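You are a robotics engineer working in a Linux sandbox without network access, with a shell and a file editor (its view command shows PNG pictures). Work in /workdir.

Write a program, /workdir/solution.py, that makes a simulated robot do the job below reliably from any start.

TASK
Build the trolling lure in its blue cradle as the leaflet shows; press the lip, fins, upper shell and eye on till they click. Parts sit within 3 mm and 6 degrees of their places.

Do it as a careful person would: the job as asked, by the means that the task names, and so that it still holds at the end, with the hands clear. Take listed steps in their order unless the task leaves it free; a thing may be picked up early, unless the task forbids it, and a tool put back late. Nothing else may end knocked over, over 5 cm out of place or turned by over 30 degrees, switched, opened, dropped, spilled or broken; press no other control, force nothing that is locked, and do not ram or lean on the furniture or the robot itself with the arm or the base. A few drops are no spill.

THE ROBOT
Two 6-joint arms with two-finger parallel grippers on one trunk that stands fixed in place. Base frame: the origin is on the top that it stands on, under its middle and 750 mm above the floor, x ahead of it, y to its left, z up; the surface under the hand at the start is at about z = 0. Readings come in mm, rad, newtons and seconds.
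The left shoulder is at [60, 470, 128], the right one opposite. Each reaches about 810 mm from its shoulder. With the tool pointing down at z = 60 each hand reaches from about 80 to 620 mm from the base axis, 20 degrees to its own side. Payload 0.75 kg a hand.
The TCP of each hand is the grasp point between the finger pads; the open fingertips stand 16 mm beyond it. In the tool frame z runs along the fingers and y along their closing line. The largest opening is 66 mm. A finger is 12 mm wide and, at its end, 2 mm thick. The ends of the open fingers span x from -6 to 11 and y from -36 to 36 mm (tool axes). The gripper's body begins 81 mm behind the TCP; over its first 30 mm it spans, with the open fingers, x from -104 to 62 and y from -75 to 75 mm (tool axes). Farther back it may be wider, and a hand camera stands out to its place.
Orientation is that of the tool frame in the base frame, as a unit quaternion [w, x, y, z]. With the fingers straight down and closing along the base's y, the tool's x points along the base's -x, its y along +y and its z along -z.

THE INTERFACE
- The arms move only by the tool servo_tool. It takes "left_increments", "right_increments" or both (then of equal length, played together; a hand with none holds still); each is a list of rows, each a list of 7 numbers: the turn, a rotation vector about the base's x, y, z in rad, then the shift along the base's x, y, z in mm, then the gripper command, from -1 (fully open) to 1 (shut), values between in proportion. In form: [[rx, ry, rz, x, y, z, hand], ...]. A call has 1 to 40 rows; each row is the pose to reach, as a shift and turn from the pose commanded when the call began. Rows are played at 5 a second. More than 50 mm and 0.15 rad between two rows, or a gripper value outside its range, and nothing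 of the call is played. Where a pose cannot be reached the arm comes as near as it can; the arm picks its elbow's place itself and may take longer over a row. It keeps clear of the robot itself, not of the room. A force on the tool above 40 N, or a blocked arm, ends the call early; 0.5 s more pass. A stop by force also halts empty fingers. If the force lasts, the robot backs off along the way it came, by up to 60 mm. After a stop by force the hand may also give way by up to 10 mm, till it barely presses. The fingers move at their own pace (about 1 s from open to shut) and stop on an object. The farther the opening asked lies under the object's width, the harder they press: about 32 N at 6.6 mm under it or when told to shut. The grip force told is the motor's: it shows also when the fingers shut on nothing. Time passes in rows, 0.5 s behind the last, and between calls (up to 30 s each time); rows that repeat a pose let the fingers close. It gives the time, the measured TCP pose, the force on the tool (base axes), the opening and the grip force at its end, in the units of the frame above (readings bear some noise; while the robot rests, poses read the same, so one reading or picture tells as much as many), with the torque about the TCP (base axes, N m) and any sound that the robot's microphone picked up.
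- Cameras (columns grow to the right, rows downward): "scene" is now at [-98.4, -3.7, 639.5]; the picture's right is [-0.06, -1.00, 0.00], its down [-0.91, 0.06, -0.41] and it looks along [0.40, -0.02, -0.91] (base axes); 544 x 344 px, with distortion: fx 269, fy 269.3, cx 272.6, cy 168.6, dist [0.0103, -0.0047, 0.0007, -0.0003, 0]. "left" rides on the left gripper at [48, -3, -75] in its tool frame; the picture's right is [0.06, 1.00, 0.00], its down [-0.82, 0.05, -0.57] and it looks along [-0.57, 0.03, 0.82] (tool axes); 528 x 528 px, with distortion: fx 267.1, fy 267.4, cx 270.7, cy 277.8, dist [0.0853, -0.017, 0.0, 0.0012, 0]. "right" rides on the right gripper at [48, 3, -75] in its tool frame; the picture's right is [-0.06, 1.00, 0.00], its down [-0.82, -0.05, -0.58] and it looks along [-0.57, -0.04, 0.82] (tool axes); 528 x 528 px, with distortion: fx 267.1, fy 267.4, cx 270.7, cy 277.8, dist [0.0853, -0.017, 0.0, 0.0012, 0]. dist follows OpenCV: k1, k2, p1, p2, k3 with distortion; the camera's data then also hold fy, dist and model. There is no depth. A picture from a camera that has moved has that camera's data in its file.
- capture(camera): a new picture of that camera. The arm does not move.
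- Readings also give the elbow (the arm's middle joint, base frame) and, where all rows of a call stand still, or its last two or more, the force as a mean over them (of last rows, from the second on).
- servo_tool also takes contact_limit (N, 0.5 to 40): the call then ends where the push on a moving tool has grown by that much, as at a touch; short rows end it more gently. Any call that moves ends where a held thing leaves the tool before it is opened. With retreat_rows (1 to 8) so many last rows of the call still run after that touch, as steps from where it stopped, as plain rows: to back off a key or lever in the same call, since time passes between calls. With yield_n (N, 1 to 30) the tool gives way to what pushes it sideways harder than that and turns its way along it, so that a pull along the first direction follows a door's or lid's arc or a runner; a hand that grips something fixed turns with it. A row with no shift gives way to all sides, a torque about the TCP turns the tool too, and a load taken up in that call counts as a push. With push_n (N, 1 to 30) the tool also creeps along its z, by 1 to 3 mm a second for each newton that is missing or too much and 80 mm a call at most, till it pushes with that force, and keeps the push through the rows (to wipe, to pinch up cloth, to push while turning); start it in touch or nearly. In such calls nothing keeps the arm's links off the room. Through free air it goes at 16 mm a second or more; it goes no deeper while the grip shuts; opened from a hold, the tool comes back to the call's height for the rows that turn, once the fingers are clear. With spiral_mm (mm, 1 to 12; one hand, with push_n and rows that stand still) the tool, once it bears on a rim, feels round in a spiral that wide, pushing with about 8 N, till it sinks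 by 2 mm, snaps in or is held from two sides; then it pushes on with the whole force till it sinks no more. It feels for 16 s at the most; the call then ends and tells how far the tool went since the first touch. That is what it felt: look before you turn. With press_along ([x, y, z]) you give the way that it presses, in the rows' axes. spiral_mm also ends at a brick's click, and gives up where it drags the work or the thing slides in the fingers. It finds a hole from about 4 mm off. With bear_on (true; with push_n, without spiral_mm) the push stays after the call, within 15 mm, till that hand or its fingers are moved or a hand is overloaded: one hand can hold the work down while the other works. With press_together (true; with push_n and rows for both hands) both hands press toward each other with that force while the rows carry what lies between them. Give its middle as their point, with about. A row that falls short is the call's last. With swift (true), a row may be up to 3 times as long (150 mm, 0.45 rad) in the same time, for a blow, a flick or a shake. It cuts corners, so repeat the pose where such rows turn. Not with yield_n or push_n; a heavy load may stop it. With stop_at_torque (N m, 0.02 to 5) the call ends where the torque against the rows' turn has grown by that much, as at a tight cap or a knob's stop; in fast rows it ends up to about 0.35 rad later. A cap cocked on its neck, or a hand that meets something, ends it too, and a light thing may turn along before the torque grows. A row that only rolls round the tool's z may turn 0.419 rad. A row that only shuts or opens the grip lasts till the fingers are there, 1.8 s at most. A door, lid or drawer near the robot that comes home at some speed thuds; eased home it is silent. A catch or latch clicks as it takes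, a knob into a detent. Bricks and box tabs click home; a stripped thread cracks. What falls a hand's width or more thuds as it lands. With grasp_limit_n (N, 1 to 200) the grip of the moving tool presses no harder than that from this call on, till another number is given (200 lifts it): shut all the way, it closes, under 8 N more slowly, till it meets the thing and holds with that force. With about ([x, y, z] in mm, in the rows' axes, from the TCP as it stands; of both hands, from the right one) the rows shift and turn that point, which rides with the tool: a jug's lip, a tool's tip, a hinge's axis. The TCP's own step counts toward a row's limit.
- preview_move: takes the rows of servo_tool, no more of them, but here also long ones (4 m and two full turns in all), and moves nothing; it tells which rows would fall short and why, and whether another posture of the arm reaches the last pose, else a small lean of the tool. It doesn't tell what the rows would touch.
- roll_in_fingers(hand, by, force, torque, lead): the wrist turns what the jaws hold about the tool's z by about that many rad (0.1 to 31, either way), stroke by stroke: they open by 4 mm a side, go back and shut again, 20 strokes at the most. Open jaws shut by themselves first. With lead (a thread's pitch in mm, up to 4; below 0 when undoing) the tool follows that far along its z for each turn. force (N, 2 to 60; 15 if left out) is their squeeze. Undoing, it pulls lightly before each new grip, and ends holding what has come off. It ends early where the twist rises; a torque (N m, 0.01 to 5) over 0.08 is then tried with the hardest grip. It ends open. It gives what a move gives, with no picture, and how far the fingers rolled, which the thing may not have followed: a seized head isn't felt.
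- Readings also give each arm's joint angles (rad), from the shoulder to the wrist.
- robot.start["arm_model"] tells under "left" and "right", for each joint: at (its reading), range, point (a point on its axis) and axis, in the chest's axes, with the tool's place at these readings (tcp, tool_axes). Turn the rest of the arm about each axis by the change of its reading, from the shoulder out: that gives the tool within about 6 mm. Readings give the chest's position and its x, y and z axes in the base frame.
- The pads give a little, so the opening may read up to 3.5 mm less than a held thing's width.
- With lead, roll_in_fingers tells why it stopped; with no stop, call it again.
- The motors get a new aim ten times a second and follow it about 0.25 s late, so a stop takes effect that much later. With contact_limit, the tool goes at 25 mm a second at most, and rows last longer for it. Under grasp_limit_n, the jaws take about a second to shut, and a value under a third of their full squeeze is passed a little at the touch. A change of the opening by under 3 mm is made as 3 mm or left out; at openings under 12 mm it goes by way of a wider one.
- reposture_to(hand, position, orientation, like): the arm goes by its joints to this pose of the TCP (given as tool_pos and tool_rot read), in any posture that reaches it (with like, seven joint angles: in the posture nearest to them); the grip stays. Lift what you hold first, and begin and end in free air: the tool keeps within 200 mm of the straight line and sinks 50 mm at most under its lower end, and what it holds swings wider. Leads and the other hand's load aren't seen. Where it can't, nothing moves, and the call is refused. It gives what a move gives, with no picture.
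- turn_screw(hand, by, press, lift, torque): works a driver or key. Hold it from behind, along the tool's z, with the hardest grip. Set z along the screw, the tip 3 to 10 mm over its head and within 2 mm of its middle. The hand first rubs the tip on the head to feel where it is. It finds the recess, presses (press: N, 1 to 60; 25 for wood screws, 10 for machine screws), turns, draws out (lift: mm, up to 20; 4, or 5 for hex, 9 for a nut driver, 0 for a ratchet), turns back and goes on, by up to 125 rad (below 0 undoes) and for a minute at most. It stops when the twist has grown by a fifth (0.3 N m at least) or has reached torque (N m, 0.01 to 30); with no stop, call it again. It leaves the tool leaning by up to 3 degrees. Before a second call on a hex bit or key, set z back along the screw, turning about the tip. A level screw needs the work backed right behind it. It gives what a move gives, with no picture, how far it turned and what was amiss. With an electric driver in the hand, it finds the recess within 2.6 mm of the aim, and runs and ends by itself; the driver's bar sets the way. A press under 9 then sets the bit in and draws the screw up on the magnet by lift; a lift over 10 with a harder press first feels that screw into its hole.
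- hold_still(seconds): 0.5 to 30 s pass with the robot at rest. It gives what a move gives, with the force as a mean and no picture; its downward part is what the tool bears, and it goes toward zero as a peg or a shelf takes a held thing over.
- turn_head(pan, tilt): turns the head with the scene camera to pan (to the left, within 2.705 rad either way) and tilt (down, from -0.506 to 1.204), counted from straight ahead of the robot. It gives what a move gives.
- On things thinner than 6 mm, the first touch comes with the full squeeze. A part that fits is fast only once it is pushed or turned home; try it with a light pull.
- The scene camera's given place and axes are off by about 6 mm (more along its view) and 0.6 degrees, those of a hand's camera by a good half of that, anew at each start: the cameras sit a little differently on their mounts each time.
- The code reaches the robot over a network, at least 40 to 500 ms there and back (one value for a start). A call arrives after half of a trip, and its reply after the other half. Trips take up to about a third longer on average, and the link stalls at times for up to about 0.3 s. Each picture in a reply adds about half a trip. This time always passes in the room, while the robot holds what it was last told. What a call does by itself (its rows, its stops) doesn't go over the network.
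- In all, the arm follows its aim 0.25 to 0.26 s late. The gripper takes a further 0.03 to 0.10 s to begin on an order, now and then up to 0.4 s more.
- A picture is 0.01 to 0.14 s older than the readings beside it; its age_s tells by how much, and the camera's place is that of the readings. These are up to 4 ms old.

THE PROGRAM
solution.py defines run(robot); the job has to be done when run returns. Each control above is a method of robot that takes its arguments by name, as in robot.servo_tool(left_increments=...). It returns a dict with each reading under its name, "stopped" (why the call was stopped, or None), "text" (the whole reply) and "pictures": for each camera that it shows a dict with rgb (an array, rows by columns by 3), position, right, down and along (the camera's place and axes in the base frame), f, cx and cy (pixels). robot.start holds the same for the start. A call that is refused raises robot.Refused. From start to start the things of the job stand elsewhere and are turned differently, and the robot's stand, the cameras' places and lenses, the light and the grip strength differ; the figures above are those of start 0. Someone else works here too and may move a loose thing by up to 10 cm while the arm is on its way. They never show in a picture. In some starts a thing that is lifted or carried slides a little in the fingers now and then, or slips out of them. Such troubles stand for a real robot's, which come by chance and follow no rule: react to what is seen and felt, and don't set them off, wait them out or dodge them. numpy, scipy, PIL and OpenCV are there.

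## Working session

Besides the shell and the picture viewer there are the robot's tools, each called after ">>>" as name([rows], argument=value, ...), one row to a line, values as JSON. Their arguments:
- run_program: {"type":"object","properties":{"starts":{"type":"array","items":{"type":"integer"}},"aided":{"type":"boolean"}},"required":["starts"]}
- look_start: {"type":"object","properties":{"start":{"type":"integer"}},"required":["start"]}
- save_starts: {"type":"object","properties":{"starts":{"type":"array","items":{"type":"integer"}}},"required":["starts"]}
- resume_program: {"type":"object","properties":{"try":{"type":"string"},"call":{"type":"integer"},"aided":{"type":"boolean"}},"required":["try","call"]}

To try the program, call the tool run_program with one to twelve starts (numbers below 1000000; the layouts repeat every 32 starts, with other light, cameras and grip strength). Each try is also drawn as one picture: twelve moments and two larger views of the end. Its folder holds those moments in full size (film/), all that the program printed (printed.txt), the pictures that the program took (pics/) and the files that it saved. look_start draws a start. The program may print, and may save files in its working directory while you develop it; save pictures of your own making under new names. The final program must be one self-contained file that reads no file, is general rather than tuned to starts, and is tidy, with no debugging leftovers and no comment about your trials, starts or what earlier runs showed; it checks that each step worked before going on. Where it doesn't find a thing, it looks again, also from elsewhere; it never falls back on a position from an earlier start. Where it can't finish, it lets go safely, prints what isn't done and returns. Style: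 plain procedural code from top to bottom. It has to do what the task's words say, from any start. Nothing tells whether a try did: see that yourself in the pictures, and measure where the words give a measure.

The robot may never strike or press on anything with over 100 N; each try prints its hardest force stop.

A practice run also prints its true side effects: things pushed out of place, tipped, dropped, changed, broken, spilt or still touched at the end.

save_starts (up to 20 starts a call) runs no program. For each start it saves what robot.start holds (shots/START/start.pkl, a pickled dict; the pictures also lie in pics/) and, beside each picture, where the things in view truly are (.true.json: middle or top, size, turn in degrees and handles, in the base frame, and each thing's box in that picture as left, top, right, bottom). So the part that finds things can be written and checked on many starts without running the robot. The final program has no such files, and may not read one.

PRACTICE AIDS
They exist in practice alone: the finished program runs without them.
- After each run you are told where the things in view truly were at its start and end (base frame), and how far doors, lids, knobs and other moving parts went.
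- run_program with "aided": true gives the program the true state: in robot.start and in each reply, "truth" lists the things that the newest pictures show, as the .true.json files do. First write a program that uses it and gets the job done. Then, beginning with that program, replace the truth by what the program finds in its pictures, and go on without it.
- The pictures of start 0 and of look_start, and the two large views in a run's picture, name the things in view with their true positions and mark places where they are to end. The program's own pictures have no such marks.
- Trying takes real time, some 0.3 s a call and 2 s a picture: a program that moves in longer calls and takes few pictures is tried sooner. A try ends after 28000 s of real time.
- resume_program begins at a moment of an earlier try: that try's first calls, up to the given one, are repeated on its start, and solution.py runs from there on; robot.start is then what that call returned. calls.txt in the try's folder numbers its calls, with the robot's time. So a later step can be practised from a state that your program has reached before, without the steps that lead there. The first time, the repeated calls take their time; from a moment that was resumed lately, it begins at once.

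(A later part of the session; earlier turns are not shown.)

```bash
cd /workdir; cat src/a_frames.py src/b_arm.py
```

```text
"""Builds the trolling lure in its cradle.

Lengths are in mm, angles in rad. Poses are 4 x 4 matrices in the mat's frame (origin under the
mat's middle, x away from the robot, y toward the cradle's nose, z up from the table) unless they
are called readings, which are in the robot's base frame.
"""
import cv2
import numpy as np
from scipy.spatial import ConvexHull, cKDTree
from scipy.spatial.transform import Rotation

HANDS = ('left', 'right')
OTHER = {'left': 'right', 'right': 'left'}
UP = np.array([0.0, 0.0, 1.0])
DOWN = np.diag([-1.0, 1.0, -1.0])


# ---------------------------------------------------------------- frames

def unit(v):
    v = np.asarray(v, float)
    return v / (np.linalg.norm(v, axis=-1, keepdims=True) + 1e-12)


def spin(axis, angle):
    """Rotation matrices about x, y or z (axis 0, 1 or 2)."""
    i, j = (axis + 1) % 3, (axis + 2) % 3
    R = np.zeros(np.shape(angle) + (3, 3))
    R[..., axis, axis] = 1
    R[..., i, i] = R[..., j, j] = np.cos(angle)
    R[..., j, i] = np.sin(angle)
    R[..., i, j] = -np.sin(angle)
    return R


def turn(vector):
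    vector = np.asarray(vector, float)
    return Rotation.from_rotvec(vector.reshape(-1, 3)).as_matrix().reshape(vector.shape + (3,))


def turn_vector(R):
    return Rotation.from_matrix(R.reshape(-1, 3, 3)).as_rotvec().reshape(R.shape[:-1])


def pose(place=(0, 0, 0), R=np.eye(3)):
    place = np.asarray(place, float)
    T = np.zeros(np.broadcast_shapes(place.shape[:-1], R.shape[:-2]) + (4, 4))
    T[..., :3, :3], T[..., :3, 3], T[..., 3, 3] = R, place, 1
    return T


def inverse(T):
    return np.linalg.inv(T)


def nudged(T, step):
    """T turned by step[:3] and shifted by step[3:], both in its own axes."""
    return T @ pose(step[..., 3:], turn(step[..., :3]))


def gap(A, B):
    """The step that nudges A to B."""
    D = inverse(A) @ B
    return np.concatenate([turn_vector(D[..., :3, :3]), D[..., :3, 3]], -1)


def shifted(T, by):
    return pose(by) @ T


def carry(T, points):
    return points @ np.swapaxes(T[..., :3, :3], -1, -2) + T[..., None, :3, 3]


def displaced(T, step):
    """T turned about its own origin by step[:3] and shifted by step[3:], both in the outer axes."""
    return pose(T[..., :3, 3] + step[..., 3:], turn(step[..., :3]) @ T[..., :3, :3])


def displacement(A, B):
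    return np.concatenate([turn_vector(B[..., :3, :3] @ inverse(A[..., :3, :3])), B[..., :3, 3] - A[..., :3, 3]], -1)


def box(*ranges):
    return np.stack(np.meshgrid(*ranges), -1).reshape(-1, 3).astype(float)


# ---------------------------------------------------------------- the arms

JOINT_LOW = np.array([-2.9, -1.2, 0.3, -1.5, 0.4, -2.9])
JOINT_HIGH = np.array([2.9, 1.35, 2.7, 1.5, 2.12, 2.9])
FRICTION_BAND = np.array([2.8, 18.0, 8.5, 1.5, 4.0, 1.5]) / 1000
# The tool's own frame has the axes of the reading and its origin between the fingers' ends.
FINGER_ENDS = np.array([4.2, 0.0, 16.0])
# How far off each may be: joint zeros, sag, the base on the mat, the camera on its mount, the fingers.
CALIBRATION_SPREAD = np.array([.03] * 6 + [.015] * 3 + [.005, .005, .02, 10, 10, 2] + [.006] * 3 + [3] * 3
                              + [.7, 2, .7])
POSE_NOISE = np.array([.0012] * 3 + [.2] * 3)
ARMS = {}


def read_pose(reply, hand):
    w, x, y, z = reply[hand + '_tool_rot']
    return pose(reply[hand + '_tool_pos'], Rotation.from_quat([x, y, z, w]).as_matrix())


def forward(hand, q):
    """The reading that belongs to these joint angles."""
    upper, fore, tool = ARMS[hand]['links']
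    A = spin(2, q[..., 0]) @ spin(1, q[..., 1])
    B = A @ spin(1, q[..., 2])
    R = B @ spin(2, q[..., 3]) @ spin(1, q[..., 4]) @ spin(2, q[..., 5])
    return pose(ARMS[hand]['shoulder'] + upper * A[..., 2] + fore * B[..., 2] + tool * R[..., 2], R)


def backward(hand, reading):
    """The joint angles of a reading; out of reach, the elbow comes out straight."""
    upper, fore, tool = ARMS[hand]['links']
    wrist = reading[..., :3, 3] - tool * reading[..., :3, 2] - ARMS[hand]['shoulder']
    waist = np.arctan2(wrist[..., 1], wrist[..., 0])
    bend = np.arccos(np.clip(((wrist ** 2).sum(-1) - upper ** 2 - fore ** 2) / (2 * upper * fore), -1, 1))
    lean = (np.arctan2(np.hypot(wrist[..., 0], wrist[..., 1]), wrist[..., 2])
            - np.arctan2(fore * np.sin(bend), upper + fore * np.cos(bend)))
    W = spin(1, -lean - bend) @ spin(2, -waist) @ reading[..., :3, :3]
    return np.stack([waist, lean, bend, np.arctan2(W[..., 1, 2], W[..., 0, 2]),
                     np.arccos(np.clip(W[..., 2, 2], -1, 1)), np.arctan2(W[..., 2, 1], -W[..., 2, 0])], -1)


def joint_errors(q, calibration):
    errors = calibration[..., :6] + 0 * q
    upper, fore = np.sin(q[..., 1]), np.sin(q[..., 1] + q[..., 2])
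    errors[..., 1] += calibration[..., 6] * upper + calibration[..., 7] * fore
    errors[..., 2] += calibration[..., 8] * fore
    return errors


def base_pose(hand, calibration):
    """Takes the base frame to the mat's frame, with corrections about the hand's shoulder."""
    shoulder = pose(ARMS[hand]['shoulder'])
    return ARMS[hand]['base'] @ nudged(shoulder, calibration[..., 9:15]) @ inverse(shoulder)


def true_pose(hand, q, calibration):
    return (base_pose(hand, calibration) @ forward(hand, q + joint_errors(q, calibration))
            @ pose(FINGER_ENDS + calibration[..., 21:]))


def lens_pose(hand, q, calibration):
    return true_pose(hand, q, calibration) @ nudged(ARMS[hand]['mount'], calibration[..., 15:21])


def tool(hand):
    """Where the hand truly is."""
    return true_pose(hand, ARMS[hand]['q'], ARMS[hand]['calibration'])


def joints_for(hand, T):
    calibration = ARMS[hand]['calibration']
    q = backward(hand, inverse(base_pose(hand, calibration)) @ T @ pose(-FINGER_ENDS - calibration[21:]))
    return q - joint_errors(q, calibration)


def joint_room(hand, T):
    """How far the joints stay from their limits at T; below zero it is out of reach."""
    q = joints_for(hand, T)
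    return np.minimum(q - JOINT_LOW, JOINT_HIGH - q).min(-1)


def slopes(function, x, size):
    """The value of a function of many rows at x, and its derivatives along the last axis."""
    values = function(x + np.vstack([0 * size, np.diag(size)]))
    return values[0], np.moveaxis(values[1:] - values[0], 0, -1) / size


def calibrate(hand):
    """Fits the arm's errors to all that its camera has told about its own place."""
    arm = ARMS[hand]
    q, seen, certainty = (np.array(column) for column in zip(*arm['sightings']))
    x = arm['calibration']
    for attempt in range(3):
        miss, J = slopes(lambda c: gap(seen, lens_pose(hand, q, c[:, None])), x, CALIBRATION_SPREAD / 100)
        surprise = np.einsum('ni,nij,nj->n', miss, certainty, miss)
        W = certainty / (1 + surprise / 12)[:, None, None] if attempt else certainty
        H = np.einsum('nia,nij,njb->ab', J, W, J, optimize=True) + np.diag(CALIBRATION_SPREAD ** -2)
        g = np.einsum('nia,nij,nj->a', J, W, miss, optimize=True) + x / CALIBRATION_SPREAD ** 2
        H[15:21, 15:21] += arm['mount certainty']
        g[15:21] += arm['mount certainty'] @ (x[15:21] - arm['mount error'])
        x = x - np.linalg.solve(H, g)
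    arm['calibration'], arm['doubt'] = x, np.linalg.inv(H)


def meet_arms(robot):
    for hand in HANDS:
        model = robot.start['arm_model'][hand]
        points = np.array([model['point'][k] for k in (1, 3, 5)] + [model['tcp']])
        reading = read_pose(robot.start, hand)
        ARMS[hand] = {
            'shoulder': points[0] + robot.start['chest position'],
            'links': np.linalg.norm(np.diff(points, axis=0), axis=1),
            'mount': inverse(reading @ pose(FINGER_ENDS)) @ picture_pose(robot.start['pictures'][hand]),
            'base': pose(), 'calibration': np.zeros(24), 'doubt': np.diag(CALIBRATION_SPREAD ** 2),
            'mount error': np.zeros(6), 'mount certainty': np.zeros((6, 6)), 'sightings': [],
            'slack': np.zeros(6), 'grip': -1.0, 'width': robot.start[hand + '_gripper_width']}
        ARMS[hand]['q'] = backward(hand, reading)


# ---------------------------------------------------------------- moving
#
# Each joint rests somewhere inside a band of friction about its command. 'slack' follows how far
# the command is ahead of the joint, so that a move can take up that play.

def note_reply(reply, hand=None, commanded=0.0):
    for side in HANDS:
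        arm = ARMS[side]
        q = backward(side, read_pose(reply, side))
        arm['slack'] = arm['slack'] + (commanded if side == hand else 0) - (q - arm['q'])
        arm['slack'] = np.clip(arm['slack'], -FRICTION_BAND, FRICTION_BAND)
        arm['q'], arm['width'] = q, reply[side + '_gripper_width']
    for part in PARTS:
        if part['hand']:
            part['pose'] = tool(part['hand']) @ part['in hand']
    return reply


def play(robot, hand, path, hold=1, **options):
    """Commands a path of readings, which begins at the present command."""
    arm = ARMS[hand]
    aim = arm['q'] + arm['slack']
    start = forward(hand, aim)
    path = np.concatenate([path] + [path[-1:]] * hold)
    rows = np.c_[turn_vector(path[:, :3, :3] @ start[:3, :3].T).round(5),
                 (path[:, :3, 3] - start[:3, 3]).round(3), np.full(len(path), arm['grip'])]
    reply = robot.servo_tool(**{hand + '_increments': rows.tolist()}, **options)
    note_reply(reply, hand, backward(hand, path[-1]) - aim)
    if reply['stopped']:
        arm['slack'] = np.zeros(6)
    return reply


def slide(robot, hand, by, pace=4.0, hold=1, **options):
    """Shifts the command along a line, without turning it."""
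    arm = ARMS[hand]
    by = np.asarray(by, float) @ base_pose(hand, arm['calibration'])[:3, :3]
    count = int(np.clip(np.ceil(np.linalg.norm(by) / pace), 1, 40 - hold))
    path = shifted(forward(hand, arm['q'] + arm['slack']), np.outer(np.arange(1, count + 1) / count, by))
    return play(robot, hand, path, hold, **options)


def move(robot, hand, T, pace=30.0):
    """Goes to T along a straight line, with the wrist turning the way its joints allow."""
    arm = ARMS[hand]
    goal = joints_for(hand, T)
    while True:
        aim = arm['q'] + arm['slack']
        ahead = np.clip(arm['slack'] + 3 * (goal - arm['q']), -FRICTION_BAND, FRICTION_BAND)
        ends = forward(hand, np.array([aim, goal + ahead]))
        line = ends[1, :3, 3] - ends[0, :3, 3]
        swing = turn_vector(forward(hand, np.linspace(aim, goal, 21)[1:])[:, :3, :3]
                            @ inverse(forward(hand, np.linspace(aim, goal, 21)[:-1])[:, :3, :3]))
        count = int(max(np.linalg.norm(line) / pace, 20 * np.linalg.norm(swing, axis=1).max() / 0.11)) + 2
        share = np.arange(1, count + 1) / count
        share = (share - 0.25 * np.sin(2 * np.pi * share) / (2 * np.pi))[:38, None]
        path = forward(hand, aim + share * (goal + ahead - aim))
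        path[:, :3, 3] = ends[0, :3, 3] + share * line
        reply = play(robot, hand, path, 2)
        if reply['stopped'] or count <= 38:
            return reply


def shift_command(hand, wanted):
    """The shift of the command that takes up the joints' play and then moves the tool as wanted."""
    arm = ARMS[hand]
    T = tool(hand)
    J = slopes(lambda q: gap(T, true_pose(hand, q, arm['calibration'])), arm['q'], np.full(6, 1e-4))[1]
    to_joints, to_tool = np.linalg.inv(J)[:, 3:] @ T[:3, :3].T, T[:3, :3] @ J[3:]
    by = np.array(wanted, float)
    for _ in range(60):
        ahead = arm['slack'] + to_joints @ by
        by += 0.4 * (wanted - to_tool @ (ahead - np.clip(ahead, -FRICTION_BAND, FRICTION_BAND)))
    return by


def step_to(robot, hand, place, point=(0, 0, 0)):
    """One careful step that brings a point of the tool's frame to a place nearby."""
    return slide(robot, hand, shift_command(hand, place - (tool(hand) @ pose(point))[:3, 3]), hold=2)


def settle(robot, hand, T, point=(0, 0, 0), within=0.3, angle=0.02):
    """Brings the tool from nearby to T, most exactly at one point of it; tells whether it got there."""
    for _ in range(3):
        if np.linalg.norm(gap(tool(hand), T)[:3]) > angle:
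            move(robot, hand, T, 8.0)
    place = (T @ pose(point))[:3, 3]
    for _ in range(8):
        miss = place - (tool(hand) @ pose(point))[:3, 3]
        if np.hypot(miss[0], miss[1]) < within and abs(miss[2]) < 2 * within:
            return True
        step_to(robot, hand, place, point)
    return False


def open_to(robot, hand, width):
    ARMS[hand]['grip'] = float(np.clip(1 - width / 33, -1, 1))
    return slide(robot, hand, (0, 0, 0), hold=2)
```

```bash
cd /workdir; cat src/c_sight.py src/d_parts.py
```

```text
# ---------------------------------------------------------------- the kit's fixed parts

BRIGHT, DARK, LINE, EITHER = 1, -1, 0, 2      # what an edge has on its inner side
MAT_HALF, MAT_TOP = np.array([145.0, 310.0]), 10.0
# Flat tops as x, y, length along x, length along y, height.
PLATE = (-72, 3, 83.5, 245.5, 21.7)
HOLDERS = ([(-105, y, 23, 23, 16) for y in (270, 220)] + [(-53, y, 21, 21, 16) for y in (270, 220)]
           + [(8, y, 18.6, 18.6, 20.8) for y in (270, 220, 170)] + [(22, y, 17, 18, 20.3) for y in (100, 38, -24)]
           + [(28, -120.8, 14, 38, 21.8), (28, -150.8, 14, 14, 24), (28, -231.7, 12, 12, 20)]
           + [(x, y, 16, 16, 22.5) for x, y in ((-24, -260.7), (-75, -197.3), (-105, -262.6))]
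           + [(x, y, 12, 12, 18) for x, y in ((-45, -257.6), (-55, -189.8), (-105, -237.7))])
POSTS = ([(-71, y, 12, 6, 41.5) for y in (111.5, -107.4)]
         + [(-72 + side * out, y, 7, 8, 40) for y, out in ((78, 26.1), (24, 30), (-36, 25.7), (-88, 17.3))
            for side in (-1, 1)])


def kit_edges():
    """Points on the kit's edges: place, outward direction, brighter side (0: a line), warm or cold."""
    rows = []
    tops = ([(top, 1, 1) for top in HOLDERS] + [(top, 1, 0) for top in POSTS]
            + [(PLATE, 1, -1), ((0, 0, *2 * MAT_HALF, MAT_TOP), -1, 0)])
    for (x, y, *size, z), bright, warm in tops:
        for axis in (0, 1):
            length = size[1 - axis]
            for along in np.linspace(-1, 1, int(max(3, min(length / 3, length / 8 + 6)))) * (length / 2 - 1.8):
                for out in (np.eye(3)[axis], -np.eye(3)[axis]):
                    rows.append([*(x, y, z) + out * size[axis] / 2 + along * np.eye(3)[1 - axis], *out, bright, warm])
    for x in np.arange(-135, 140, 20):
        for y in np.arange(-290, 300, 20):
            if abs(x - PLATE[0]) > 50 or abs(y - PLATE[1]) > 135:
                rows += [[x, y + 10, MAT_TOP, 1, 0, 0, 0, 0], [x + 10, y, MAT_TOP, 0, 1, 0, 0, 0]]
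    rows = np.array(rows)
    return rows[:, :3], rows[:, 3:6], rows[:, 6], rows[:, 7]


KIT_POINTS, KIT_OUTWARD, KIT_BRIGHT, KIT_WARM = kit_edges()


# ---------------------------------------------------------------- pictures

def picture_pose(picture):
    u, _, v = np.linalg.svd(np.array([picture['right'], picture['down'], picture['along']], float).T)
    return pose(picture['position'], u @ v)


def make_view(picture, T):
    rgb = np.asarray(picture['rgb'])
    return {'rgb': rgb, 'pose': T, 'free': np.ones(rgb.shape[:2], np.uint8),
            'smooth': cv2.GaussianBlur(rgb.astype(np.uint16) * 64, (0, 0), 0.7),
            'focal': np.array([picture['f'], picture.get('fy', picture['f'])]),
            'centre': np.array([picture['cx'], picture['cy']]),
            'dist': np.array(picture.get('dist', [0.0] * 5), float)}


def project(view, points, T=None):
    seen = carry(inverse(view['pose'] if T is None else T), points)
    x, y = (seen[..., k] / np.maximum(seen[..., 2], 1.0) for k in (0, 1))
    r2 = np.minimum(x * x + y * y, 3.0)
    k1, k2, p1, p2, k3 = view['dist']
    radial = 1 + r2 * (k1 + r2 * (k2 + r2 * k3))
    return np.stack([x * radial + 2 * p1 * x * y + p2 * (r2 + 2 * x * x),
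                     y * radial + 2 * p2 * x * y + p1 * (r2 + 2 * y * y)], -1) * view['focal'] + view['centre']


def rays(view, pixels):
    flat = (np.asarray(pixels, float).reshape(-1, 1, 2) - view['centre']) / view['focal']
    flat = cv2.undistortPoints(flat, np.eye(3), view['dist']).reshape(-1, 2)
    return unit(np.c_[flat, np.ones(len(flat))]) @ view['pose'][:3, :3].T


def on_level(view, pixels, height):
    eye, along = view['pose'][:3, 3], rays(view, pixels)
    return eye + along * ((height - eye[2]) / np.minimum(along[:, 2], -1e-3))[:, None]


def sample(image, pixels, smooth=True):
    """The image at these pixels, and zero outside it."""
    flat = pixels.astype(np.float32).reshape(-1, 2)
    grid = np.resize(flat, (len(flat) // 1024 + 1, 1024, 2))
    values = cv2.remap(image, grid, None, cv2.INTER_LINEAR if smooth else cv2.INTER_NEAREST)
    return values.reshape(-1, *image.shape[2:])[:len(flat)].reshape(pixels.shape[:-1] + image.shape[2:])


def blot(mask, view, points, grow):
    """Clears the mask where the hull of these points shows."""
    points = points[carry(inverse(view['pose']), points)[:, 2] > 0]
    if len(points) > 2:
        hull = cv2.convexHull(np.clip(project(view, points), -3000, 3000).round().astype(np.int32))
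        cv2.fillConvexPoly(mask, hull, 0)
        cv2.polylines(mask, [hull], True, 0, grow)


def without(view, parts, grow=3):
    """The view, less what these parts cover."""
    free = view['free'].copy()
    for part in parts:
        for piece in SHAPES[part['kind']][0]:
            blot(free, view, carry(part['pose'], piece), grow)
    return dict(view, free=free)


def image_normals(view, points, along, outward):
    """Where edge points show, and the direction across the edge in the picture, pointing outward."""
    at, ahead, out = (project(view, points + step) for step in (0, 0.2 * along, 0.2 * outward))
    normal = unit((ahead - at)[:, ::-1] * [1, -1])
    return at, normal * np.where((normal * (out - at)).sum(1) < 0, -1, 1)[:, None]


def colours(view, pixels):
    return sample(view['smooth'], pixels) / np.float32(64)


def contrast(inside, outside, bright, tint):
    """How well the colours on two sides suit a kind of edge. Without a tint the strongest channel counts."""
    step = inside.max(-1) - outside.max(-1) if tint is None else (inside - outside) @ np.float32(tint)
    return np.where(bright == EITHER, np.sqrt(np.square(inside - outside).mean(-1)), step * bright)


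def find_edges(view, at, normal, bright, reach, tint=None):
    """The nearest strong edges or lines across the given pixels, and how much each counts."""
    steps = np.arange(-reach - 2.5, reach + 2.51, 0.5)
    aside = normal[:, ::-1] * [1, -1] * np.where(bright == LINE, 4.0, 1.0)[:, None]
    profile = sum(colours(view, (at + k * aside)[:, None] + steps[:, None] * normal[:, None])
                  for k in (-1, -0.5, 0, 0.5, 1)) / 5
    profile *= 60 / (profile.mean((1, 2), keepdims=True) + 12)
    value = profile.max(-1)
    strength = np.where(bright[:, None] == LINE, value[:, 4:-4] - (value[:, :-8] + value[:, 8:]) / 2,
                        contrast(profile[:, 2:-6], profile[:, 6:-2], bright[:, None], tint))
    before, here, after = strength[:, :-2], strength[:, 1:-1], strength[:, 2:]
    score = np.where((here >= before) & (here >= after), here, 0) * np.exp(-(steps[5:-5] / reach) ** 2)
    best = np.arange(len(at)), score.argmax(1)
    before, here, after = before[best], here[best], after[best]
    offset = steps[5:-5][best[1]] + np.clip((before - after) / np.minimum(before - 2 * here + after, -1e-6) / 4, -.5, .5)
    weight = np.where(bright == LINE, np.clip((here - 1) / 6, 0, 0.5) * (here < 25), np.clip((here - 4) / 15, 0, 1))
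    return at + normal * offset[:, None], weight * (score[best] > 0)


def fit_camera(view, edges, expected, doubt, reaches):
    """Moves the view till the edges lie on those in its picture; tells how sure that is and the share found."""
    prior = np.linalg.inv(doubt)
    for reach in reaches:
        at, normal = image_normals(view, *edges[:3])
        use = (sample(view['free'], at, False) > 0) & ((edges[3] != LINE) | (reach < 5))
        if use.sum() < 12:
            return np.zeros((6, 6)), 0.0, 0.0
        points, normal, bright = edges[0][use], normal[use], edges[3][use]
        found, weight = find_edges(view, at[use], normal, bright, reach)
        for _ in range(3):
            miss, J = slopes(lambda d: ((project(view, points, nudged(view['pose'], d)) - found) * normal).sum(-1),
                             np.zeros(6), POSE_NOISE / 10)
            W = weight / (1 + (4 * miss / reach) ** 2) ** 2 * 8 / reach
            H = J.T @ (J * W[:, None])
            view['pose'] = nudged(view['pose'], -np.linalg.solve(
                H + prior, J.T @ (W * miss) + prior @ gap(expected, view['pose'])))
    agree = (weight / (1 + (miss / 0.7) ** 2))[bright != LINE].sum()
    return H, agree, agree / max((bright != LINE).sum(), 1)


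def rough_camera_poses(view, count=6):
    """Turns of the camera that bring the wooden and blue edges near those in the picture."""
    at, normal = image_normals(view, KIT_POINTS, np.cross(UP, KIT_OUTWARD), KIT_OUTWARD)
    use = (KIT_WARM != 0) & (np.abs(at - view['centre']).max(1) < 290)
    warmth = cv2.GaussianBlur(view['rgb'][..., 0].astype(np.float32) - view['rgb'][..., 2], (0, 0), 3)
    rise = np.dstack([cv2.Sobel(warmth, cv2.CV_32F, *k) * view['free'] for k in ((1, 0), (0, 1))])
    J = slopes(lambda d: project(view, KIT_POINTS[use], view['pose'] @ pose(R=turn(d))), np.zeros(3), np.full(3, .01))[1]
    angles = np.radians(np.arange(-8.8, 8.9, 0.8))
    turns = np.stack(np.meshgrid(angles, angles, angles[1::2]), -1).reshape(-1, 3)
    fall = -(sample(rise, at[use] + np.einsum('nca,ka->knc', J, turns), False) * normal[use]).sum(-1)
    score = np.tanh(fall * KIT_WARM[use] / 25).sum(1)
    best = []
    for _ in range(count):
        best.append(turns[score.argmax()])
        score[np.abs(turns - best[-1]).max(1) < 0.03] = -np.inf
    return view['pose'] @ pose(R=turn(best))


def loosened(certainty):
    """The certainty of a camera's pose, allowing for what no model of the arm holds."""
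    noise = np.diag(POSE_NOISE ** 2)
    return np.linalg.inv(np.linalg.inv(certainty + np.linalg.inv(noise) / 1e4) + noise)


def look(robot, hand):
    """A picture of the hand's camera with its true pose. Each one improves the arm's calibration."""
    arm = ARMS[hand]
    picture, q = robot.capture(camera=hand)['pictures'][hand], arm['q']
    expected = lens_pose(hand, q, arm['calibration'])
    view = make_view(picture, expected)
    view['hand'], view['tool'] = hand, inverse(nudged(arm['mount'], arm['calibration'][15:21]))
    mask_fingers(view, arm['width'])
    for block in hand_blocks(ARMS[OTHER[hand]]['width']):
        blot(view['free'], view, carry(tool(OTHER[hand]), block), 5)
    free, view = view['free'], without(view, PARTS, 7)
    J = slopes(lambda c: gap(expected, lens_pose(hand, q, c)), arm['calibration'], CALIBRATION_SPREAD / 100)[1]
    doubt = J @ arm['doubt'] @ J.T + np.diag(POSE_NOISE ** 2)
    edges = KIT_POINTS, np.cross(UP, KIT_OUTWARD), KIT_OUTWARD, KIT_BRIGHT
    blur = np.sqrt(np.trace(doubt[:3, :3]) + np.trace(doubt[3:, 3:]) / expected[2, 3] ** 2) * view['focal'][0]
    fits = []
    for start in [expected] + (list(rough_camera_poses(view)) if blur > 6 else []):
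        view['pose'] = start
        reaches = (12, 8, 5, 3, 2) if blur > 3 else (4, 3, 2)
        fits.append((*fit_camera(view, edges, expected, doubt, reaches), view['pose']))
    certainty, agree, view['share'], view['pose'] = max(fits, key=lambda fit: fit[1])
    if blur > 3 and (agree < 50 or view['share'] < 0.45):
        view['pose'] = expected
    elif agree > 15:
        arm['sightings'].append((q, view['pose'], loosened(certainty)))
        calibrate(hand)
    return dict(view, free=free)


def mask_fingers(view, width):
    """Leaves out of the view's free part what the camera's own fingers hide, and the picture's rim."""
    view['free'][:6] = view['free'][-6:] = view['free'][:, :6] = view['free'][:, -6:] = 0
    for block in hand_blocks(width)[:4]:
        blot(view['free'], dict(view, pose=inverse(view['tool'])), block,
             6 if ARMS[view['hand']]['mount certainty'].any() else 30)


FINGER_BLOCKS = [np.vstack([box((-5.3, 5.5), (0, 1), 0), box((-24, 16.5), (5, 24), -53)]),
                 box((-28, 20), (6, 85), (-53, -80))]
BODY_BLOCKS = [box((-35, 30), (-75, 75), (-97, -130)), box((-108, -35), (-52, 52), (-97, -135)),
               box((30, 62), (-25, 25), (-82, -120)), box((-45, 45), (-45, 45), (-130, -220))]


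def hand_blocks(width):
    return [(block + [0, width / 2, 0]) * [1, side, 1] for block in FINGER_BLOCKS for side in (1, -1)] + BODY_BLOCKS


def finger_edges(width):
    """The fingers' outline as their own camera sees it."""
    rows = []
    for side in (1, -1):
        rows += [[5.5 + .207 * back, side * (width / 2 - .7 + .432 * back), -back, .207, side * .432, -1, 1, side, 0]
                 for back in np.arange(3, 32, 2)]
        if width > 8:
            rows += [[-5.25 - .349 * back, side * (width / 2 + .098 * back), -back, -.349, 0, -1, 0, -side, 0]
                     for back in np.arange(2, 36, 3)]
            rows += [[x, side * width / 2, 0, 1, 0, 0, 0, -side, 0] for x in np.arange(-4, 4, 1.5)]
    rows = np.array(rows)
    return rows[:, :3], rows[:, 3:6], rows[:, 6:], -np.ones(len(rows))


def measure_fingers(view, hand):
    """Learns from a picture of the empty fingers where their camera sits; tells the share of them found."""
    arm = ARMS[hand]
    expected = inverse(view['tool'])
    doubt = arm['doubt'][15:21, 15:21] + np.diag(POSE_NOISE ** 2)
    view = dict(view, pose=expected, free=np.ones_like(view['free']))
    certainty, _, share = fit_camera(view, finger_edges(arm['width']), expected, doubt, (10, 6, 4, 3, 2))
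    if share > 0.5:
        certainty = loosened(certainty)
        total = arm['mount certainty'] + certainty
        arm['mount error'] += np.linalg.solve(total, certainty @ (gap(arm['mount'], view['pose']) - arm['mount error']))
        arm['mount certainty'] = total
        calibrate(hand)
    return share


def find_mat(picture):
    """The mat's pose in the base frame, from the blue cradle in a scene picture, or None."""
    view = make_view(picture, picture_pose(picture))
    xs, ys = np.arange(-50, 700, 2.0), np.arange(-500, 500, 2.0)
    ground = np.stack([*np.meshgrid(xs, ys, indexing='ij'), np.full((len(xs), len(ys)), PLATE[4])], -1)
    rgb = sample(view['rgb'], project(view, ground.reshape(-1, 3))).reshape(ground.shape).astype(np.float32)
    blue = cv2.GaussianBlur((rgb[..., 2] - rgb[..., 0]) / (rgb.sum(2) + 30), (0, 0), 1)
    blue -= np.median(blue[rgb.sum(2) > 0])
    fits = []
    for level in (0.06, 0.09, 0.12, 0.15):
        mask = cv2.morphologyEx((blue > level).astype(np.uint8), cv2.MORPH_CLOSE, np.ones((7, 7)))
        for outline in cv2.findContours(mask, cv2.RETR_EXTERNAL, cv2.CHAIN_APPROX_SIMPLE)[0]:
            (column, row), size, angle = cv2.minAreaRect(outline)
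            fits.append((np.abs(2 * np.sort(size) - PLATE[2:4]).sum(), row, column, angle + 90 * (size[1] > size[0])))
    if not fits or min(fits)[0] > 35:
        return None
    _, row, column, angle = min(fits)
    yaw = -np.radians((angle + 90) % 180 - 90)
    return pose((xs[0] + 2 * row, ys[0] + 2 * column, 0), spin(2, yaw)) @ pose((-PLATE[0], -PLATE[1], 0))


# ---------------------------------------------------------------- the parts
#
# A part is a union of convex pieces, given by their corners. The lure's frame lies in the middle of
# the face between its shells, with y toward the nose and x toward the back.

def prism(corners, half):
    return np.array([(x, y, z) for x, y in corners for z in (-half, half)], float)


def lathe(profile, count=20):
    """A body of revolution about z from (radius, height) pairs."""
    angle = np.arange(count) * 2 * np.pi / count
    grow = 2 / (1 + np.cos(np.pi / count))
    return np.vstack([np.c_[grow * r * np.cos(angle), grow * r * np.sin(angle), np.full(count, z)] for r, z in profile])


def circle(x, y, z, radius, bright):
    angle = np.arange(16) * np.pi / 8
    out = np.c_[np.cos(angle), np.sin(angle), 0 * angle]
    return np.c_[[x, y, z] + radius * out, out, np.full(16, bright)]


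def border(corners, z, bright):
    """Edge points round a counter-clockwise polygon."""
    rows = []
    for a, b in zip(np.array(corners, float), np.roll(corners, -1, 0)):
        count = int(np.linalg.norm(b - a) / 4) + 1
        rows += [[*a + (b - a) * (k + 0.5) / count, z, *unit([b[1] - a[1], a[0] - b[0], 0]), bright]
                 for k in range(count)]
    return np.array(rows)


SHELL_WIDTHS = [(-106.2, 11.1), (-79, 16.4), (-54, 20.7), (-29, 24.3), (-10, 26.1), (10, 26.9), (34, 27.4), (52, 26.8),
                (66, 25.6), (81, 22.3), (93, 17.9), (101, 12.8), (106.2, 8.3)]
SHELL_RIM = [(w, y) for y, w in SHELL_WIDTHS] + [(-w, y) for y, w in SHELL_WIDTHS[::-1]]


def on_dome(x, y):
    """The point of the upper shell's outside over (x, y)."""
    width = np.interp(y, *np.transpose(SHELL_WIDTHS))
    rise = np.maximum(1 - np.abs(x / (width - 0.6)) ** 2.8, 0) ** (1 / 2.8)
    return np.stack(np.broadcast_arrays(x, y, rise * (0.68 * width + 0.5)), -1)


ACROSS = np.outer((-1, 1), (1, .997, .98, .95, .9, .82, .72, .6, .45, .27, .1)).ravel()
DOME = np.vstack([on_dome((w - 0.6) * ACROSS, y) for y, w in SHELL_WIDTHS])


def stripe_marks():
    """The edges of the upper shell's black stripes."""
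    rows = []
    for centre, width in ((-80.3, 9.8), (-57, 10), (-31.5, 10.1), (-4, 10.5), (23.5, 10.6), (48.9, 10.7)):
        x = np.interp(centre + 2, *np.transpose(SHELL_WIDTHS)) * np.array([-.72, -.6, -.2, 0, .3, .6])
        for side, bend in ((-1, (4.9, 3.7, .8, 0, -1.25, -3.2)), (1, (-1.4, -.9, -.1, 0, .15, .2))):
            y = centre + side * width / 2 + np.array(bend)
            outward = side * unit(np.c_[-np.gradient(y, x), 1 + 0 * x, 0 * x])
            rows.append(np.c_[on_dome(x, y), outward, np.full(len(x), DARK)])
    return np.vstack(rows)


SEATS = {
    'lead': [pose((-10, 40, 0)), pose((-10, 16, 0))],
    'brass': [pose((-9, -8, 0)), pose((-7, -30, 0))],
    'ball': [pose((11, y, 0)) for y in (60, 34, 8)],
    'swivel': [pose((2, 90, 0)), pose((-11, 64, 0), spin(2, np.pi / 2)), pose((-5, -52, 0), spin(2, np.pi / 2))],
    'lip': [pose((-9, 83, 0), spin(2, np.radians(40)))],
    'belly fin': [pose((-5, -74, 0))], 'back fin': [pose((13, -24, 0))], 'tail fin': [pose((0, -95, 0))],
    'upper shell': [pose()], 'eye': [pose((6, 80, 16))]}
HOLES = {'lead': 6.7, 'brass': 5.7, 'ball': 7.0, 'belly fin': 4.7, 'back fin': 4.7, 'tail fin': 4.7}
PEG = lathe([(3.7, -6), (4.5, -5.2), (4.5, 5.2), (3.7, 6)])
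LIP_PADDLE = [(7, 16.5), (15.8, 24.5), (17.4, 36), (17.2, 41), (15, 45.6), (11.5, 48.4), (7, 49.5)]
TAIL_HALF = [(0, -13.3), (4.6, -13.3), (18.3, -33.3), (18.9, -35.5), (17.8, -38.2), (14.8, -39.6), (0, -35.8)]
RED, GREEN, YELLOW, GREY = (1, -1, 0), (-.8, 1.3, -.5), (.5, .5, -1), (.33, .34, .33)
# pieces; the mix of colours that sets the part off, and its side of the outline; edges on its top
SHAPES = {
    'lower shell': ([DOME * [1, 1, -1]], GREY, None, np.vstack(
        [border(SHELL_RIM, 0, BRIGHT)] + [circle(*T[:3, 3], r, DARK) for kind, r in HOLES.items() for T in SEATS[kind]]
        + [border(carry(T, box((-5.3, 5.3), (-6.4, 6.4), 0))[[0, 1, 3, 2], :2], 0, DARK) for T in SEATS['swivel']]
        + [border(carry(SEATS['lip'][0], box((-1.7, 1.7), (-.2, 13), 0))[[0, 1, 3, 2], :2], 0, DARK)])),
    'upper shell': ([DOME], YELLOW, BRIGHT, np.vstack([stripe_marks(), circle(6, 80, 16, 3.2, EITHER)])),
    'lead': ([lathe([(5.4, -11), (6.5, -9.9), (6.5, 9.9), (5.4, 11)])], GREY, EITHER,
             np.vstack([circle(0, 0, 11, 5.4, EITHER), circle(0, 0, 9.9, 6.5, EITHER)])),
    'brass': ([lathe([(4.5, -10), (5.5, -9), (5.5, 9), (4.5, 10)])], YELLOW, BRIGHT,
              np.vstack([circle(0, 0, 10, 4.5, EITHER), circle(0, 0, 9, 5.5, EITHER)])),
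    'ball': ([lathe([(6.04 * np.sin(a), 6.04 * np.cos(a)) for a in np.linspace(0, np.pi, 11)])], GREY, EITHER, None),
    'swivel': ([lathe([(3.6, -6), (4.7, -4), (5, 0), (4.7, 4), (3.6, 6)]) @ spin(0, np.pi / 2),
                lathe([(1.2, 6), (1.2, 18)], 8) @ spin(0, np.pi / 2),
                lathe([(5, -1), (5.7, -.7), (6, 0), (5.7, .7), (5, 1)]) + [0, 23, 0]], GREY, EITHER,
               circle(0, 23, 0, 4, EITHER)),
    'lip': ([box((-1.5, 1.5), (0, 17), (-7, 7)),
             np.array([(x, y, side * z) for z, y in LIP_PADDLE for side in (-1, 1) for x in (-1.5, 1.5)])],
            GREY, EITHER, None),
    'belly fin': ([PEG, box((-14.5, 0), (-4.5, 4.5), (-1.5, 1.5)),
                   prism([(-15.5, 7.2), (-11.3, -19.5), (-21.5, -21), (-23.5, -20.1), (-30.4, -8.5), (-30.8, -5.5),
                          (-29.4, -3.4)], 1.5)], RED, BRIGHT, None),
    'back fin': ([PEG, box((0, 14), (-4.5, 4.5), (-1.5, 1.5)),
                  prism([(14.9, 23.7), (30.5, 15.7), (32.5, 13.7), (33.2, 11), (25.3, -22.8), (23.7, -25.6), (21, -27),
                         (10.5, -29.9)], 1.5)], GREEN, BRIGHT, None),
    'tail fin': ([PEG, box((-4.5, 4.5), (-14, 0), (-1.5, 1.5)), prism(TAIL_HALF, 1.5),
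                  prism(TAIL_HALF, 1.5) * [-1, 1, 1]], RED, BRIGHT, None),
    'eye': ([lathe([(6.4, 0), (7, 1), (7, 4.5), (6, 7), (4, 8.5), (0, 9.3)]), lathe([(3, -5), (3, 0)])],
            YELLOW, BRIGHT, circle(0, 0, 8.8, 3.2, DARK))}


def under_face(view, points):
    """Which points the lower shell's face hides."""
    eye, points = carry(inverse(view['face']), view['pose'][None, :3, 3]), carry(inverse(view['face']), points)
    x, y, _ = (points + (eye - points) * (points[:, 2] / (points[:, 2] - eye[:, 2]))[:, None]).T
    return (points[:, 2] < 0.5) & (np.abs(x) < np.interp(y, *np.transpose(SHELL_WIDTHS), left=0, right=0))


def silhouette(kind, view, T):
    """Points of the part on its outline in a view, with their pixels, outward normals and kinds of edge."""
    pieces, _, bright, marks = SHAPES[kind]
    points, at, normal, hulls, owner = [], [], [], [], []
    for number, piece in enumerate(pieces if bright else []):
        pixels = project(view, carry(T, piece))
        order = cv2.convexHull(pixels.astype(np.float32), returnPoints=False).ravel()
        order = np.append(order, order[0])
        sides = np.diff(pixels[order], axis=0)
        length = np.r_[0, np.cumsum(np.linalg.norm(sides, axis=1))]
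        count = int(np.clip(length[-1] / 3, 12, 120))
        walk = np.interp((np.arange(count) + 0.5) / count * length[-1], length, np.arange(len(length)))
        side, share = walk.astype(int), (walk % 1)[:, None]
        outward = unit(sides[:, ::-1] * [1, -1])
        points.append(piece[order[side]] * (1 - share) + piece[order[side + 1]] * share)
        normal.append(outward[side])
        owner.append(np.full(count, number))
        hulls.append((outward, (outward * pixels[order[:-1]]).sum(1)))
    rows = np.zeros((0, 8))
    if bright:
        points, normal, owner = np.vstack(points), np.vstack(normal), np.concatenate(owner)
        at = project(view, carry(T, points))
        shown = np.all([((at + 1.5 * normal) @ outward.T - level).max(1) > 0 for outward, level in hulls], axis=0)
        rows = np.c_[points, at, normal, np.full(len(at), bright)][shown]
    if marks is not None and unit(view['pose'][:3, 3] - T[:3, 3]) @ T[:3, 2] > 0.25:
        outward = marks[:, 3:6] @ T[:3, :3].T
        at, normal = image_normals(view, carry(T, marks[:, :3]), np.cross(T[:3, 2], outward), outward)
        rows = np.vstack([rows, np.c_[marks[:, :3], at, normal, marks[:, 6]]])
    rows = rows[sample(view['free'], rows[:, 3:5], False) > 0]
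    if 'face' in view:
        rows = rows[~under_face(view, carry(T, rows[:, :3]))]
    return rows[:, :3], rows[:, 3:5], rows[:, 5:7], rows[:, 7]


def fit_part(kind, views, T, spread, reaches=(6, 4, 3, 2, 2), expected=None):
    """The part's pose that best fits its edges in the views, and the share of them that was found.

    spread tells how far it may be from the expected pose: about and along the mat's axes, or as a covariance."""
    expected = T if expected is None else expected
    prior = np.linalg.inv(np.diag(np.square(spread)) if np.ndim(spread) == 1 else spread)
    share = 0.0
    for reach in reaches:
        terms = []
        for view in views:
            points, at, normal, bright = silhouette(kind, view, T)
            if len(points) > 3:
                terms.append((view, points, normal, *find_edges(view, at, normal, bright, reach, SHAPES[kind][1])))
        if not terms:
            return T, 0.0
        weight = np.concatenate([term[4] for term in terms])
        for _ in range(2):
            miss, J = slopes(lambda d: np.hstack([
                ((project(view, carry(displaced(T, d), points)) - found) * normal).sum(-1)
                for view, points, normal, found, _ in terms]), np.zeros(6), POSE_NOISE / 10)
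            W = weight / (1 + (3 * miss / reach) ** 2) ** 2 * 4 / reach ** 2
            T = displaced(T, -np.linalg.solve(J.T @ (J * W[:, None]) + prior,
                                              J.T @ (W * miss) + prior @ displacement(expected, T)))
        share = (weight / (1 + (miss / 0.9) ** 2)).mean()
    return T, share
```

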